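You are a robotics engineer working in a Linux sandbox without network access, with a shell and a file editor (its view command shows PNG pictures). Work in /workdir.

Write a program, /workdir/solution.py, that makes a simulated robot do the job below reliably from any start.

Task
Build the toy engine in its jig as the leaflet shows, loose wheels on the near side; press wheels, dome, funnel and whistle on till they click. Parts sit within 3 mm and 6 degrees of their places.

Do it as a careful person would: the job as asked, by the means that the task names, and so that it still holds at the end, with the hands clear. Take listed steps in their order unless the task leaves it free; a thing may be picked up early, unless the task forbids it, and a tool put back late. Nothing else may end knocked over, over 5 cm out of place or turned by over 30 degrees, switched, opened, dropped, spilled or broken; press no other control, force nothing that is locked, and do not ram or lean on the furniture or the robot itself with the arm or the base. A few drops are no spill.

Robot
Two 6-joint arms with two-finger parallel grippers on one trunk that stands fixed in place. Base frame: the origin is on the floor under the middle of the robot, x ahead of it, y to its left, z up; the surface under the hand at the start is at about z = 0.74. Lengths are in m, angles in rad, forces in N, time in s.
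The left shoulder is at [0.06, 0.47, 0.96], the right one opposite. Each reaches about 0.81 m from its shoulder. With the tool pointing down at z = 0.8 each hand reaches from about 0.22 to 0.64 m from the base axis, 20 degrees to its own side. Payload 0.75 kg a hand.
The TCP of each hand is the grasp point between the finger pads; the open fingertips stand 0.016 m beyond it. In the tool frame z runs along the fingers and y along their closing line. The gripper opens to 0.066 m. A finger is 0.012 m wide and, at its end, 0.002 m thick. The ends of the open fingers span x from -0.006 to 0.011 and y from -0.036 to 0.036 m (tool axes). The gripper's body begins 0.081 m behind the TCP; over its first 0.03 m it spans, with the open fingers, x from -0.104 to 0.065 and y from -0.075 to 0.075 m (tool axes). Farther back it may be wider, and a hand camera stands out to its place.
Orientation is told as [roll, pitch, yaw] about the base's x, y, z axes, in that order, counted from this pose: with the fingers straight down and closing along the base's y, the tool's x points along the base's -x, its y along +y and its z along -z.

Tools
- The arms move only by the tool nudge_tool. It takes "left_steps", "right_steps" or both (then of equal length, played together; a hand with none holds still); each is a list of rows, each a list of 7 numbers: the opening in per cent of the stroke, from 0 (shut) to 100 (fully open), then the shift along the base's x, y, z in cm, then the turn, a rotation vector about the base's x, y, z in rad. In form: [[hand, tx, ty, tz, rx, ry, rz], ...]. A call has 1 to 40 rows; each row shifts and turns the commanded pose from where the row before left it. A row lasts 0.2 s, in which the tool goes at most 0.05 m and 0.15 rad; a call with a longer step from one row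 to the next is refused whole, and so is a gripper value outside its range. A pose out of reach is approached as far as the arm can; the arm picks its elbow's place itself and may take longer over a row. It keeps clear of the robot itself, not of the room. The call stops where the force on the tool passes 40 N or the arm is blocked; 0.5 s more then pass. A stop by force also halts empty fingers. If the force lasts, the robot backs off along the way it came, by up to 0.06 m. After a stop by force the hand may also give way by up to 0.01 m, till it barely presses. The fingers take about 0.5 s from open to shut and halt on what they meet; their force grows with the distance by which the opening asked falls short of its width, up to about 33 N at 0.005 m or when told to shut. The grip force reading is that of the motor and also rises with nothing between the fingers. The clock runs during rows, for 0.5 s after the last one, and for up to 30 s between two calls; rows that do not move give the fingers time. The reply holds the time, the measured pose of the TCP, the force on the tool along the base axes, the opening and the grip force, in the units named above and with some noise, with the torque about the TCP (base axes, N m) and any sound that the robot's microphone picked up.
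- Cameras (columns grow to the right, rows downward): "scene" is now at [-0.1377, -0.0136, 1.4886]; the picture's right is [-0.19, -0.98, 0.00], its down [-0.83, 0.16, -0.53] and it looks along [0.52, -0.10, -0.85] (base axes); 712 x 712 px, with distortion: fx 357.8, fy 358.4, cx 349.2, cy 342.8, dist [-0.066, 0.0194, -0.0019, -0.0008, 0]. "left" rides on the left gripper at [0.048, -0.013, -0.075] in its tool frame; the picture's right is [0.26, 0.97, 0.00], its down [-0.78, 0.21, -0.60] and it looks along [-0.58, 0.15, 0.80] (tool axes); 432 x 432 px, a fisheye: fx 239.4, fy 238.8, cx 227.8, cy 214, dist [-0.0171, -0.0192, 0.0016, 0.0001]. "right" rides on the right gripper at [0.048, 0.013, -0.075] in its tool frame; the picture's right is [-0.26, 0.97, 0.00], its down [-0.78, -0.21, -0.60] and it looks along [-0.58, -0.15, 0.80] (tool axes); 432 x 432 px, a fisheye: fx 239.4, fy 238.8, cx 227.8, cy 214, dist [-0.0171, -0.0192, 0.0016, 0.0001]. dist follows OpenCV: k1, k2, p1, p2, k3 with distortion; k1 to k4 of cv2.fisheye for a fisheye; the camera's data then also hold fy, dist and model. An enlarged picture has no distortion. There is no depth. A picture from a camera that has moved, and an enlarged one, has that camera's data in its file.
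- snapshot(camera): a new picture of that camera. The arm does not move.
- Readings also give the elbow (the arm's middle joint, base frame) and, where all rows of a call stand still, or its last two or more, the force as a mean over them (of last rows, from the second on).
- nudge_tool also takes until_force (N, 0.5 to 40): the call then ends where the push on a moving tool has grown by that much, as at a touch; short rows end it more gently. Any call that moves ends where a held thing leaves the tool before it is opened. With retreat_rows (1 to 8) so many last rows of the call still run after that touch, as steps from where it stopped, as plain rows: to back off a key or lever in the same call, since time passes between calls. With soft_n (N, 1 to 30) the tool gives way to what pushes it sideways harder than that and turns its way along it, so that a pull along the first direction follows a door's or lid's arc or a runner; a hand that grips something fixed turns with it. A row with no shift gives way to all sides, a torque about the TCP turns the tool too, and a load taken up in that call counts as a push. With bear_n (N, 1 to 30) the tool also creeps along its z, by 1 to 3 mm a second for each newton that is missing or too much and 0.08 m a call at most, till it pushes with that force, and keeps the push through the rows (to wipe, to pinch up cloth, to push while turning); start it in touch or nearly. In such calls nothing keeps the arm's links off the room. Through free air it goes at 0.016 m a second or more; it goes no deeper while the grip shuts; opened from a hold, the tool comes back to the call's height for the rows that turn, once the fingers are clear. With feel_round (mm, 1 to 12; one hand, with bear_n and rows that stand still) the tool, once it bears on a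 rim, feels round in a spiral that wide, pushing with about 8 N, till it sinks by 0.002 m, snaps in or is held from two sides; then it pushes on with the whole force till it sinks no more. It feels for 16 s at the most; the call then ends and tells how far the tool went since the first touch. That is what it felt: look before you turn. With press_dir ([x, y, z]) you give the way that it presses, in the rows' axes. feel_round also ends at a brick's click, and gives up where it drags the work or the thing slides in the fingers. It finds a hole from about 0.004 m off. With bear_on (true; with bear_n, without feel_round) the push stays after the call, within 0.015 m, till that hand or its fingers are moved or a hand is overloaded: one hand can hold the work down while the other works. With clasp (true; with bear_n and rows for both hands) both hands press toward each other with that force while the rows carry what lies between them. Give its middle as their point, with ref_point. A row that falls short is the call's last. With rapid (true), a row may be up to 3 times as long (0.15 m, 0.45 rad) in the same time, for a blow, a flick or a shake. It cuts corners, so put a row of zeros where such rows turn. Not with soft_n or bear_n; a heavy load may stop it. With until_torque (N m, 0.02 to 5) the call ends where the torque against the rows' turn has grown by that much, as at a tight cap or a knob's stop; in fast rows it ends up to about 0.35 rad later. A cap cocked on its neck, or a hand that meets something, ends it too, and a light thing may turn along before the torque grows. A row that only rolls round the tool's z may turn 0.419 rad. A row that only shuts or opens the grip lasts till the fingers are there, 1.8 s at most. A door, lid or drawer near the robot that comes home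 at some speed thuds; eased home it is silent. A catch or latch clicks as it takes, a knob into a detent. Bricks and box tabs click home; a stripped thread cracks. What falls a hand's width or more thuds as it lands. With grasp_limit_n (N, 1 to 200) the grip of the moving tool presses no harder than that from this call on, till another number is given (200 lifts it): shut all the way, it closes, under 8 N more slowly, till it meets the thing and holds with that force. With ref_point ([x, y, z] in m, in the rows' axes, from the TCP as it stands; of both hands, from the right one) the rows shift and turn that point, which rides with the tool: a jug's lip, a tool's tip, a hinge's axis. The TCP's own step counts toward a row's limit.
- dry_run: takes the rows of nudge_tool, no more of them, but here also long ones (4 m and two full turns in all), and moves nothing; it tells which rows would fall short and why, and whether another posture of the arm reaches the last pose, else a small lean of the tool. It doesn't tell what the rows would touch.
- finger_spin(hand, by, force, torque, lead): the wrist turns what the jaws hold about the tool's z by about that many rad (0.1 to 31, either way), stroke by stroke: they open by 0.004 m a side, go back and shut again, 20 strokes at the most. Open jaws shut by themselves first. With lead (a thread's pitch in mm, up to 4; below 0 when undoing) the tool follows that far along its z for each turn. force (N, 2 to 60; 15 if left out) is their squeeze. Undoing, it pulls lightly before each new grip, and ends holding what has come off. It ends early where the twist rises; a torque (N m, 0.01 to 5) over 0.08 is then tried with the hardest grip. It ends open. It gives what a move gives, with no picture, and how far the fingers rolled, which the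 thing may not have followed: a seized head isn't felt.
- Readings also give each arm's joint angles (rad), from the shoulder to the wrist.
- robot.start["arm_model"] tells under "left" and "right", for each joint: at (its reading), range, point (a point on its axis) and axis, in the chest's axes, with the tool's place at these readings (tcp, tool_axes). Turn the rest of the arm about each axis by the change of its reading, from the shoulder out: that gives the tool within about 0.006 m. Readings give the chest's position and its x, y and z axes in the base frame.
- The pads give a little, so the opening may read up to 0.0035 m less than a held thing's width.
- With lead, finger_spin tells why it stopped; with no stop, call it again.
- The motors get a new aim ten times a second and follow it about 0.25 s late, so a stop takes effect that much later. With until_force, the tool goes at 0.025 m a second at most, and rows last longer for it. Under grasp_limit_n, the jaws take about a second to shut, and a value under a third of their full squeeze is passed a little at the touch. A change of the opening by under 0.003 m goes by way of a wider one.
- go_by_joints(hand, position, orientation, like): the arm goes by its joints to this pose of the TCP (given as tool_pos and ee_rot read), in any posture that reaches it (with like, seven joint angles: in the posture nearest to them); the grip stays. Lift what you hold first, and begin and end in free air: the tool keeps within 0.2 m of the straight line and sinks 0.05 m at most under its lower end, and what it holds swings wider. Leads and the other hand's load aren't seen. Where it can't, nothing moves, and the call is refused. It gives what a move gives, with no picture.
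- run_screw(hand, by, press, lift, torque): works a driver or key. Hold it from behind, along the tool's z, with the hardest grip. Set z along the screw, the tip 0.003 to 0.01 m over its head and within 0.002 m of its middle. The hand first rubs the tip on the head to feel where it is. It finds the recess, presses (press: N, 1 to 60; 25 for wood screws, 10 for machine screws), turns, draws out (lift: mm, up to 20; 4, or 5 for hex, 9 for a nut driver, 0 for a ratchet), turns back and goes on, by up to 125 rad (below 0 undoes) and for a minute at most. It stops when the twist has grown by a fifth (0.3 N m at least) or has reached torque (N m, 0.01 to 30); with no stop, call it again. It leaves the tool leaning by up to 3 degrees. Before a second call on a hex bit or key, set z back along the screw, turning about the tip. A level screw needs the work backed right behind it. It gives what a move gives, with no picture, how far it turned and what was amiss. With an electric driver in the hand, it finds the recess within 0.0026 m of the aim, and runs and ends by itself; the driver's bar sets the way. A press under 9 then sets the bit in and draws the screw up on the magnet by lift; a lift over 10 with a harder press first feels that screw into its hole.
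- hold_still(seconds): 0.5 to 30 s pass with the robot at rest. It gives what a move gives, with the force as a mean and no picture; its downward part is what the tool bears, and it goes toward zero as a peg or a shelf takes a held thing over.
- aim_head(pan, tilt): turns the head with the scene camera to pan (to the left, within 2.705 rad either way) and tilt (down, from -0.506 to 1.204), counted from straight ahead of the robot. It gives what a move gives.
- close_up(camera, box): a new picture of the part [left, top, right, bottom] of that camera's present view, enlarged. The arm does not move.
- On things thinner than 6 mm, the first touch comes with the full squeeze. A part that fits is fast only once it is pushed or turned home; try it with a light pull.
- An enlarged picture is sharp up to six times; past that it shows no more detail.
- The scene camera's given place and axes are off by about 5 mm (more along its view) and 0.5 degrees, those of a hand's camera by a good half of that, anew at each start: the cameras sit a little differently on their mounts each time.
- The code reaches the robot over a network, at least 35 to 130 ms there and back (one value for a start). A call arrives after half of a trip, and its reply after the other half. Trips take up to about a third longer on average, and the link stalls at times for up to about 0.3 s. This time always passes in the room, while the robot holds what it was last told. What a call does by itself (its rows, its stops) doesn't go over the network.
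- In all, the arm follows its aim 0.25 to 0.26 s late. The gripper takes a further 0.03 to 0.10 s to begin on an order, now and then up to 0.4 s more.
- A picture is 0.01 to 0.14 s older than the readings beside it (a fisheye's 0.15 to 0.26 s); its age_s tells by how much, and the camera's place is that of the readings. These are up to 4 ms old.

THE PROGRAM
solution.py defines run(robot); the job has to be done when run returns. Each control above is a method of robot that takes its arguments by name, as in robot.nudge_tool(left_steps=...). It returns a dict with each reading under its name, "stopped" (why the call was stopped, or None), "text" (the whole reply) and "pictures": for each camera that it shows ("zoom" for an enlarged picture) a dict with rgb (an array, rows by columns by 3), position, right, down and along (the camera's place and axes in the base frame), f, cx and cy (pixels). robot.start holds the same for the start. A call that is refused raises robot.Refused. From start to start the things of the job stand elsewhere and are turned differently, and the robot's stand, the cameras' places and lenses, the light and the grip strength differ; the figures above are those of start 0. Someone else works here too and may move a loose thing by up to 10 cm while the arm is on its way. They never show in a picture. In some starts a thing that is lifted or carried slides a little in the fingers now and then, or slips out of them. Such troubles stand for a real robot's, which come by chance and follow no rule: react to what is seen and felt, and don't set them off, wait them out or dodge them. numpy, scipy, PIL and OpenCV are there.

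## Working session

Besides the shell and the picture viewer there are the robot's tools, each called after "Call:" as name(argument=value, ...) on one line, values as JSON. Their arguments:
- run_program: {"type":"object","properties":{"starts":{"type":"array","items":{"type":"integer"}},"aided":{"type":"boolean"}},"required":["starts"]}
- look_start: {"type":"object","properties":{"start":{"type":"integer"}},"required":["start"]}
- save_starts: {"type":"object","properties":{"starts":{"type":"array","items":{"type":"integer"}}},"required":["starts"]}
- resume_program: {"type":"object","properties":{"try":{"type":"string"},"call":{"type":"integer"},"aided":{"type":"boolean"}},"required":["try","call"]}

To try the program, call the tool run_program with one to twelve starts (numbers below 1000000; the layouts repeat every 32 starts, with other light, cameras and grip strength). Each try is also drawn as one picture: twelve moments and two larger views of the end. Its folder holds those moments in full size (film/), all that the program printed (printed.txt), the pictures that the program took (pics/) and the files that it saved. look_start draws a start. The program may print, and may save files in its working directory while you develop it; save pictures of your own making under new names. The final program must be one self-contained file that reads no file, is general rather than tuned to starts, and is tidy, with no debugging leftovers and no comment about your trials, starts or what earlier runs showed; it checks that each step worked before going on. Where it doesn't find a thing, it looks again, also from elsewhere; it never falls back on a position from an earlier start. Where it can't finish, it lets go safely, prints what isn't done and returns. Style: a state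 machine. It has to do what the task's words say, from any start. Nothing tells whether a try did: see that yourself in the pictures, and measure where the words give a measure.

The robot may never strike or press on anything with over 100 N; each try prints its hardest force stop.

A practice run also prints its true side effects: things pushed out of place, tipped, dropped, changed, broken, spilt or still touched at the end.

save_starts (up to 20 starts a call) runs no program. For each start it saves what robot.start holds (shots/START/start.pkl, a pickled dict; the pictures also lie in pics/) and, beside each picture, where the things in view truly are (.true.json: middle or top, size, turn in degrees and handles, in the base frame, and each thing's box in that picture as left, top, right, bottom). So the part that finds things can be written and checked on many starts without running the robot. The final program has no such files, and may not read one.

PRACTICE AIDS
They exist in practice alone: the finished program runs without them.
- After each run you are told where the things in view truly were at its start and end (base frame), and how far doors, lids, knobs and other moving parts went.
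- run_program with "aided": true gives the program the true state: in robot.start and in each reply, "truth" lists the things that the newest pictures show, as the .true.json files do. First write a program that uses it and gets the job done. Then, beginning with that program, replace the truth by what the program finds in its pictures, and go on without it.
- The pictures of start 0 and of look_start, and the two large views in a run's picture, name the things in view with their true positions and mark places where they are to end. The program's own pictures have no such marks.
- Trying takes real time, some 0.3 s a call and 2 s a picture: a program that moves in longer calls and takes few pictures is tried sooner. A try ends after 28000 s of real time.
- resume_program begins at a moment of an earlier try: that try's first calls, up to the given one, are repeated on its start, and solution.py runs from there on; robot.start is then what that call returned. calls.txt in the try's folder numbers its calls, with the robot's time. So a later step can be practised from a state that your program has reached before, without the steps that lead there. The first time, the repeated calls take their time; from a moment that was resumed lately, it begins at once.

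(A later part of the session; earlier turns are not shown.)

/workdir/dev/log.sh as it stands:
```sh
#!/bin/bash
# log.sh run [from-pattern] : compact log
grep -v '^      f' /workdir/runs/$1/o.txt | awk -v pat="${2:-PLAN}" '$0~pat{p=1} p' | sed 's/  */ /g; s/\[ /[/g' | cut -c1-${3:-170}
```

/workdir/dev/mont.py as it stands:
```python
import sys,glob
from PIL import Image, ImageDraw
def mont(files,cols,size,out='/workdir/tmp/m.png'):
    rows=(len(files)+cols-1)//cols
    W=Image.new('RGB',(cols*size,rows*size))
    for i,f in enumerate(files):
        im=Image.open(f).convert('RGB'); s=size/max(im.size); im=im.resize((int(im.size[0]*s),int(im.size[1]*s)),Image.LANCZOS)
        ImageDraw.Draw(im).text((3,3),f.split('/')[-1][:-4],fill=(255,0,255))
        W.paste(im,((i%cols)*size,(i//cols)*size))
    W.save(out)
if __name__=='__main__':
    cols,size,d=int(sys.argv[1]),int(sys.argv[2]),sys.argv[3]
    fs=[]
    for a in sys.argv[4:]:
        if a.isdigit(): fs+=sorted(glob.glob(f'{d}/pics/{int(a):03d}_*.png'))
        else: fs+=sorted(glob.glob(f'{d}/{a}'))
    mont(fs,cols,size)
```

```bash
cd /workdir; dev/log.sh 053_start9 'PLAN.*keeper' 170 | grep -v 'AX #' | head -120 | grep -v -E 'settle|adv|engine' | head -80
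```

```text
 978 PLAN s728 [the keeper at +52 mm] keeper at [230. 83.] left lean 30>30 w 14.8 cost 0.6+2.5 FIT 3s
 978 PICK call 728 real 849
 996 locate keeper v124 0.93/44 True [-1.9 -0.4 -0.1 -0. 0. 22.9]
 999 locate keeper v125 0.92/54 True [0.1 -0. 0.2 0. 0. 6.2]
1003 gap 0.0 -> 14.2
1004 FIT call 742 real 864
1018 held v126 0.96 n 51 True [0.6 0.4 -1.1 -10.6 10.6 -3.4] gap 14.2
1018 TROUBLE the keeper has slid too far in the fingers
1018 RECOVER call 747 real 874
1031 held v127 1.00 n 50 True [0.9 -0.2 -1.6 9.6 13.1 3.8] gap 14.2
1040 gap 36.8 -> 36.9
1042 locate keeper v128 0.93/52 True [1.1 -0.5 1.8 0. -0. 10.1]
1042 SURVEY call 764 real 891
1049 review: unsecured []
1049 survey missing [] fallen []
1049 PLAN s774 [the keeper at +52 mm] keeper at [390. 291.] left lean 30>30 w 14.8 cost 0.6+2.6 FIT 2s
1049 PICK call 774 real 910
1062 locate keeper v137 0.95/43 True [-0.2 -0.2 -0.7 -0. -0. -7.4]
1064 locate keeper v138 0.90/54 True [0.2 0. -0.3 -0. 0. 6.6]
1068 gap 0.0 -> 14.4
1070 FIT call 786 real 920
1082 held v139 0.92 n 51 True [0.2 -0.5 -1.8 8.9 6.1 -0.2] gap 14.4
1082 TROUBLE the keeper has slid too far in the fingers
1082 RECOVER call 791 real 928
1094 held v140 1.00 n 50 True [-0.1 -0.2 -0.3 8.6 5.7 3.4] gap 14.4
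1103 gap 36.8 -> 37.1
1105 locate keeper v141 0.92/53 True [1.2 0.1 1.2 -0. 0. 16.2]
1105 SURVEY call 807 real 944
1112 review: unsecured []
1112 survey missing [] fallen []
1112 PLAN s817 [the keeper at +52 mm] keeper at [390. 291.] left lean 30>30 w 14.8 cost 0.6+2.6 FIT 1s
1112 PICK call 817 real 958
1124 locate keeper v150 0.93/42 True [0.2 -0.1 0.6 -0. -0. -11.3]
1127 locate keeper v151 0.91/54 True [-0.2 0.1 -1.3 -0. 0. 6. ]
1131 gap 0.0 -> 14.2
1132 FIT call 829 real 967
1144 held v152 0.81 0.85 0.79 n 58 True [1.3 -0.8 -1.9 3.3 14.2 3.1] gap 14.2
1144 TROUBLE the keeper has slid too far in the fingers
1144 RECOVER call 834 real 976
1157 held v153 1.00 n 47 True [1.1 -0.2 0.1 8. 5.8 -1.9] gap 14.2
1165 gap 36.8 -> 37.5
1167 locate keeper v154 0.93/53 True [1.2 -1.2 1.2 -0. 0. 15.5]
1167 SURVEY call 849 real 990
1173 review: unsecured []
1173 survey missing [] fallen []
1173 PLAN s859 [the keeper at +52 mm] keeper at [390. 290.] left lean 30>30 w 14.8 cost 0.6+2.6 FIT 1s
1173 PICK call 859 real 1005
1186 locate keeper v163 0.95/44 True [-0. -0. -0.2 0. -0. -5.7]
1189 locate keeper v164 0.88/53 True [-0.2 0.2 -0.4 -0. -0. 3.5]
1192 gap 0.0 -> 14.0
1194 FIT call 871 real 1015
1206 held v165 0.83 0.81 0.80 n 58 True [0.2 -0.5 -0.3 6.2 0.6 5.9] gap 14.0
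1209 held v166 0.92 n 48 True [0.2 -0.3 -0.2 -4.1 -3.9 12.2] gap 14.0
1215 bear [-0. -0. -3.5] moved [-0. -0. -0.1] F [-0.2, 1.0, 5.0]
1228 held v167 0.79 0.80 0.82 n 57 True [0.2 -0.3 -0.2 -4.1 -3.9 12.2] gap 14.0
1244 gap 21.4 -> 21.4
1245 INSPECT call 919 real 1061
1245 TRUE the keeper at +52 mm [(array([2., 8., -0.]), 0, -90.0)]
1247 locate keeper v168 0.97/47 True [-0.8 -0.3 3.6 0. 0. 0. ]
1247 PRESS call 921 real 1063
1277 poke the keeper at +52 mm right 36 0.7
1280 PLAN s938 [the keeper at +0 mm] keeper at [451. 172.] left lean 0>0 w 39.6 cost 0.0+0.0 to [269. 66.] 1s
1280 PICK call 938 real 1084
1300 locate keeper v170 0.90/47 True [-0.7 2.5 0.6 0. -0. 2.9]
1303 locate keeper v171 0.93/59 True [0.3 0.1 -0.6 -0. -0. -0.9]
1308 gap 0.0 -> 38.8
1309 SET_DOWN call 953 real 1105
1317 held v172 1.00 n 56 True [-0.6 -0.2 0.5 -0.1 -0.2 1.8] gap 38.8
1324 gap 61.6 -> 62.0
1326 locate keeper v173 0.92/56 True [0.7 -0.4 1.2 -0. -0. -4.8]
1326 PLAN s968 [the keeper at +0 mm] keeper at [269. 66.] right lean 12>12 w 39.6 cost 0.1+1.0 FIT 1s
1326 PICK call 968 real 1121
1346 locate keeper v174 1.00/45 True [0.3 -0.3 0.3 -0. -0. -1.3]
1348 locate keeper v175 1.00/57 True [0. 0.2 -0.3 -0. -0. -0.5]
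1353 gap 0.0 -> 39.1
1354 FIT call 983 real 1139
1363 held v176 0.58 0.54 0.57 n 41 False [0. 0. 0. 0. 0. 0.] gap 39.1
1363 TROUBLE the keeper is not in the fingers as it was
1363 RECOVER call 988 real 1146
1372 held v177 1.00 n 53 True [-0.4 -0.2 1.2 -2.5 4.7 8.4] gap 39.1
```

```bash
cd /workdir; dev/log.sh 053_start2 'PLAN.*beam at -110' 150 | grep -E 'locate|held|search|TROUBLE' ; dev/log.sh 053_start6 'PLAN' 150 | grep -E 'beam' | head -20
```

```text
1096 locate buffer beam v151 0.80/62 True [-0.9 0.1 -0.7 0. 0. -9.2]
1098 locate buffer beam v152 0.88/78 True [0.3 -0.1 -0.3 -0. 0. -0.2]
1118 held v153 0.66 0.66 0.65 n 86 True [0. 0. 0. 0. 0. 0.] gap 56.9
1120 held v154 0.67 0.67 0.67 n 86 True [0. 0. 0. 0. 0. 0.] gap 56.9
1135 held v155 0.67 0.67 0.66 n 86 True [0. 0. 0. 0. 0. 0.] gap 56.9
1154 held v156 0.65 0.65 0.66 n 87 True [0. 0. 0. 0. 0. 0.] gap 56.9
1170 held v157 0.68 0.67 0.67 n 86 True [0. 0. 0. 0. 0. 0.] gap 56.9
1187 held v158 0.66 0.66 0.65 n 85 True [0. 0. 0. 0. 0. 0.] gap 56.9
1201 held v159 0.68 0.68 0.67 n 86 True [0. 0. 0. 0. 0. 0.] gap 56.9
1217 TROUBLE the buffer beam at -110 mm does not go in
1229 held v160 0.77 0.77 0.77 n 86 True [0. 0. 0. 0. 0. 0.] gap 56.9
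1238 locate buffer beam v161 0.27/75 False [0. 0. 0. 0. 0. 0.]
1238 TROUBLE the buffer beam does not lie as it was set down
1254 locate buffer beam v170 0.35/62 False [0. 0. 0. 0. 0. 0.]
1254 search v170 []
1254 TROUBLE the buffer beam is not where it was
1271 locate buffer beam v179 0.34/61 False [0. 0. 0. 0. 0. 0.]
1271 search v179 []
1271 TROUBLE the buffer beam is not where it was
 231 PLAN s114 [the axle at +52 mm] buffer beam at [558. -12.] right lean 40>40 w 16.0 cost 4.2+1.6 to [462. -303.] 24s
 249 locate buffer beam v28 0.02/55 False [0. 0. 0. 0. 0. 0.]
 249 TROUBLE the buffer beam is not where it was
 258 PLAN s129 [the axle at +52 mm] buffer beam at [602. 40.] left lean 35>35 w 16.0 cost 1.9+2.3 to [262. 22.] 5s
 276 locate buffer beam v37 0.83/55 True [0.6 1. 0.3 -0. 0. 1.2]
 278 locate buffer beam v38 0.75/67 True [-0.4 -0.2 0.5 -0. -0. -2.8]
 308 locate buffer beam v40 0.33/60 False [0. 0. 0. 0. 0. 0.]
 308 TROUBLE the buffer beam does not lie as it was set down
1304 PLAN s979 [the buffer beam at +110 mm] buffer beam at [271. 13.] left lean 12>12 w 58.0 cost 0.3+0.1 FIT 0s
1312 locate buffer beam v181 0.78/62 True [-3.3 -0.3 1.7 0. 0. -3.7]
1314 locate buffer beam v182 0.80/79 True [0.4 -0.1 0.3 0. -0. -4.4]
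1353 TRUE the buffer beam at +110 mm [(array([-2., 4., 0.]), 0, -89.0)]
1354 locate buffer beam v185 0.82/75 True [-0.3 1.1 0.3 0. 0. 0. ]
1354 PLAN s1025 [the buffer beam at -110 mm] buffer beam at [326. 404.] left lean 12>12 w 58.0 cost 0.1+0.1 to [262. -28.] 0s
1362 locate buffer beam v186 0.65/59 True [-2.3 3.6 0.3 0. 0. -3.3]
1365 locate buffer beam v187 0.96/75 True [0.2 0.2 1.2 0. 0. 0.3]
1388 locate buffer beam v189 0.73/71 True [-0.3 -0.8 2.2 -0. -0. -3.2]
1388 PLAN s1051 [the buffer beam at -110 mm] buffer beam at [262. -29.] right lean 0>0 w 58.0 cost 0.0+0.0 FIT 0s
1405 locate buffer beam v190 0.90/61 True [0.4 -0.2 -1. -0. -0. -0.6]
1408 locate buffer beam v191 0.98/78 True [0.1 0.1 -0.2 0. 0. -0.4]
```

```bash
cd /workdir; python3 -c "
import sys; sys.path.insert(0,'dev')
from mont import mont
mont(['runs/053_start2/v%d.jpg'%k for k in (152,154,160,161,170)]+['runs/053_start6/v040.jpg'],3,480)"
```

```text
(no output)
```

View /workdir/tmp/m.png

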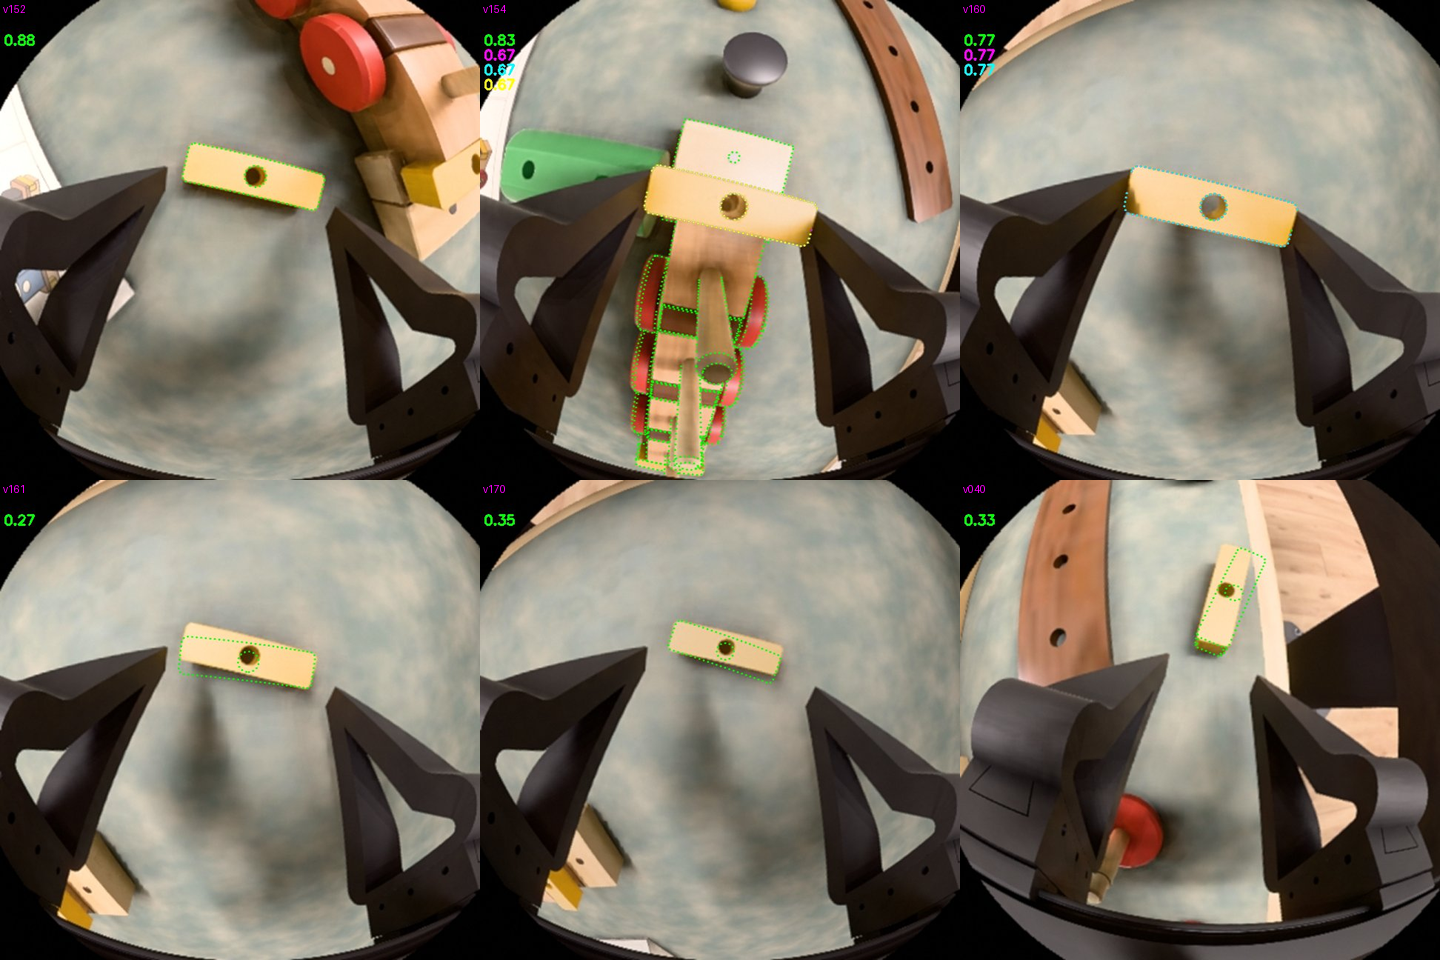

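```bash
cd /workdir; cat dev/lib.py; cat runs/053_start2/pics/004_scene.json; head -12 runs/053_start2/calls.txt | cut -c1-150; ls runs/053_start2/pics | sed -n '7,16p'; dev/log.sh 053_start8 'START' 200 | grep -v -E 'engine|AX #' | head -60
```

```text
import os; os.environ['OMP_NUM_THREADS']='1'; os.environ['OPENBLAS_NUM_THREADS']='1'
import glob,json,pickle,time,sys
from PIL import Image
for _f in sorted(glob.glob('/workdir/src/*.py')): exec(compile(open(_f).read(),_f,'exec'))
np.set_printoptions(precision=2,suppress=True,linewidth=170)
def load(run,n):
    f=glob.glob(f'/workdir/runs/{run}/pics/{n:03d}_*.png' if isinstance(n,int) else f'/workdir/runs/{run}/pics/{n}.png')[0]
    p=json.load(open(f[:-4]+'.json')); p['rgb']=np.array(Image.open(f).convert('RGB')); return p
def names_of(run): return [f.split('/')[-1][:-4] for f in sorted(glob.glob(f'/workdir/runs/{run}/pics/*.png'))]
def tile(ims,cols,out='/workdir/tmp/m.png'):
    while len(ims)%cols: ims=ims+[ims[0]*0]
    Image.fromarray(np.vstack([np.hstack(ims[i:i+cols]) for i in range(0,len(ims),cols)])).save(out)
def dots(im,uv,col,s=1,r=12):
    for u,w in uv: cv2.circle(im,(int(((u+.5)*s-.5)*16),int(((w+.5)*s-.5)*16)),r,col,-1,cv2.LINE_AA,4)
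KINDS=list(dict.fromkeys(s.kind for s in STEPS))
def kind_of(name): return next((k for k in KINDS[::-1] if name.endswith(k.name)),None)
def truth(st):
    d={}
    for f in sorted(glob.glob(f'/workdir/shots/{st}/pics/*.true.json')):
        for t in json.load(open(f))['things']: d[t['name'],tuple(t['centre'])]=t
    return list(d.values())
def overlay(v,rgb,bodies,s=1,hiders=(),im=None,col=(0,255,0)):
    if im is None: im=cv2.resize(rgb,None,fx=s,fy=s,interpolation=cv2.INTER_CUBIC)
    o=Outline(v,bodies,list(hiders),np.eye(4),spacing=4/s); dots(im,v.project(o.points),col,s,11); return im
def hand_views(run,ns):
    out=[]
    for n in ns:
        d=pickle.load(open(f'/workdir/runs/{run}/v{n:03d}.pkl','rb')); v=View(d['picture']); v.pose=d['pose']; v.mat=d['mat']; v.rgb=np.asarray(d['picture']['rgb'])
        w=World(d['jig']); w.leaflet=d['leaflet']
        for nm,p,f in d['things']: t=Thing(kind_of(nm),p); t.fitted=f; w.things.append(t)
        v.fingers=finger_bodies(d['tool'],d['gap']); v.world=w; v.tool=d['tool']; v.gap=d['gap']; v.n=n; out.append(v)
    return out
def register(v,s=.004,a=.02):
    m=Match([v],v.world.engine(),v.fingers+v.world.loose(),v.eye,spread_of(s,a)); v.pose=inv(m.motion)@v.pose; v.fingers=finger_bodies(inv(m.motion)@v.tool,v.gap); return m.score
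def mm(v): return np.round(np.asarray(v)*1e3,1)
{"position": [-0.1278, -0.0005, 1.4993], "right": [-0.0067, -1.0, 0.0], "down": [-0.7675, 0.0051, -0.6411], "along": [0.6411, -0.0043, -0.7675], "f": 329.9, "cx": 349.2, "cy": 342.8, "fy": 330.4, "dist": [-0.066, 0.0194, -0.0019, -0.0008, 0], "model": "radial", "age_s": 0.052}1 4.0 s nudge_tool
2 8.4 s nudge_tool
3 8.5 s snapshot
4 8.7 s close_up
5 9.6 s snapshot
6 9.8 s close_up
7 9.9 s close_up
8 10.1 s close_up
9 10.2 s close_up
10 10.3 s close_up
11 10.4 s close_up
12 27.0 s nudge_tool
004_scene.json
004_scene.png
005_zoom.json
005_zoom.png
006_scene.json
006_scene.png
007_zoom.json
007_zoom.png
008_zoom.json
008_zoom.png
 0 START call 0 real 0
 8 survey missing ['buffer beam'] fallen []
 8 CALIBRATE call 11 real 78
 164 search v24 []
 169 search v25 []
 184 search v26 []
 190 search v27 []
 207 search v28 [('buffer beam', array([461., -16., 750.]))]
 207 PLAN s97 [the axle at +52 mm] footplate at [316. -93.] right lean 24>46 w 58.0 cost 0.4+9.6 RAKE 102s
 207 PICK call 97 real 340
 254 locate footplate v29 1.00/162 True [-2.1 -0.7 0.6 0. 0. 0.7]
 257 locate footplate v30 1.00/170 True [0.4 0.1 0.3 0. 0. 0.2]
 258 settle n 0 [0.4 0.7 1.2 0.4 -3.9 -1.6]
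 259 settle n 1 [0.6 -0.2 -0.2 -0.2 -3.1 -1.5]
 261 gap 0.0 -> 57.3
 262 RAKE call 111 real 363
 272 held v31 0.72 0.73 0.39 n 223 True [0. 0. 0. 0. 0. 0.] gap 57.3
 275 settle n 1 [1.6 -0.3 0.6 6.1 -0.7 4.3]
 291 held v32 0.44 0.44 1.00 n 153 True SLID [3.3 0.2 -3.6 0. 282.5 0.2] gap 57.1
 297 adv False n 5 end -1.5 miss [-0. 0.3 -0.6 -1.2 -2.2 3.3] lag [-0.3 -0.1 5.6]
 299 gap 66.0 -> 65.7
 302 locate footplate v33 1.00/154 True [0.1 -1. 0.7 0. 0. -3.2]
 302 SURVEY call 136 real 395
 309 review: unsecured []
 309 survey missing ['buffer beam'] fallen []
 321 search v42 []
 327 search v43 []
 341 search v44 []
 348 search v45 []
 364 search v46 [('buffer beam', array([465., 10., 750.]))]
 364 TROUBLE there is no way to fit the axle at +52 mm
 364 RECOVER call 170 real 500
 364 SURVEY call 170 real 500
 402 review: unsecured []
 402 survey missing ['axle', 'axle', 'axle'] fallen []
 414 search v55 []
 420 search v56 []
 434 search v57 []
 441 search v58 []
 457 search v59 []
 463 search v60 []
 470 search v61 []
 486 search v62 []
 501 search v63 []
 516 search v64 []
 524 axle v66 0.36/180 False tip [-34. 52. 33.] tilt 0.0
 524 TROUBLE there is no way to fit the axle at +52 mm
 524 RECOVER call 232 real 665
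 524 SURVEY call 232 real 665
 524 review: unsecured []
 524 survey missing ['axle', 'axle', 'axle'] fallen []
 565 search v75 []
 571 search v76 []
 585 search v77 []
 592 search v78 []
 608 search v79 []
 613 search v80 []
 621 search v81 []
 636 search v82 []
 652 search v83 []
```

```bash
cd /workdir; python3 -c "
import sys; sys.path.insert(0,'dev')
from mont import mont
import glob
d='runs/053_start8/'
fs=sorted(glob.glob(d+'pics/*.png'))
print([f.split('/')[-1] for f in fs[3:50]])
mont([d+'v028.jpg',d+'v031.jpg',d+'v032.jpg',d+'v046.jpg',fs[4],fs[30]],3,520)"; cat runs/053_start8/printed.txt | head -30
```

```text
['004_scene.png', '005_zoom.png', '006_scene.png', '007_zoom.png', '008_zoom.png', '009_zoom.png', '010_zoom.png', '011_zoom.png', '012_zoom.png', '018_right.png', '024_right.png', '029_right.png', '034_right.png', '040_right.png', '047_right.png', '052_right.png', '061_left.png', '067_left.png', '073_left.png', '078_left.png', '083_left.png', '087_left.png', '091_left.png', '096_left.png', '099_left.png', '107_right.png', '111_right.png', '118_left.png', '127_right.png', '130_right.png', '140_right.png', '150_right.png', '161_right.png', '165_scene.png', '166_zoom.png', '167_zoom.png', '168_zoom.png', '169_zoom.png', '170_zoom.png', '171_zoom.png', '172_zoom.png', '176_left.png', '181_left.png', '187_right.png', '192_right.png', '198_left.png', '202_scene.png']
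Setback: there is no way to fit the axle at +52 mm.
Setback: there is no way to fit the axle at +52 mm.
Setback: there is no way to fit the axle at +52 mm.
Setback: there is no way to fit the axle at +52 mm.
Setback: there is no way to fit the axle at +52 mm.
Setback: there is no way to fit the axle at +52 mm.
```

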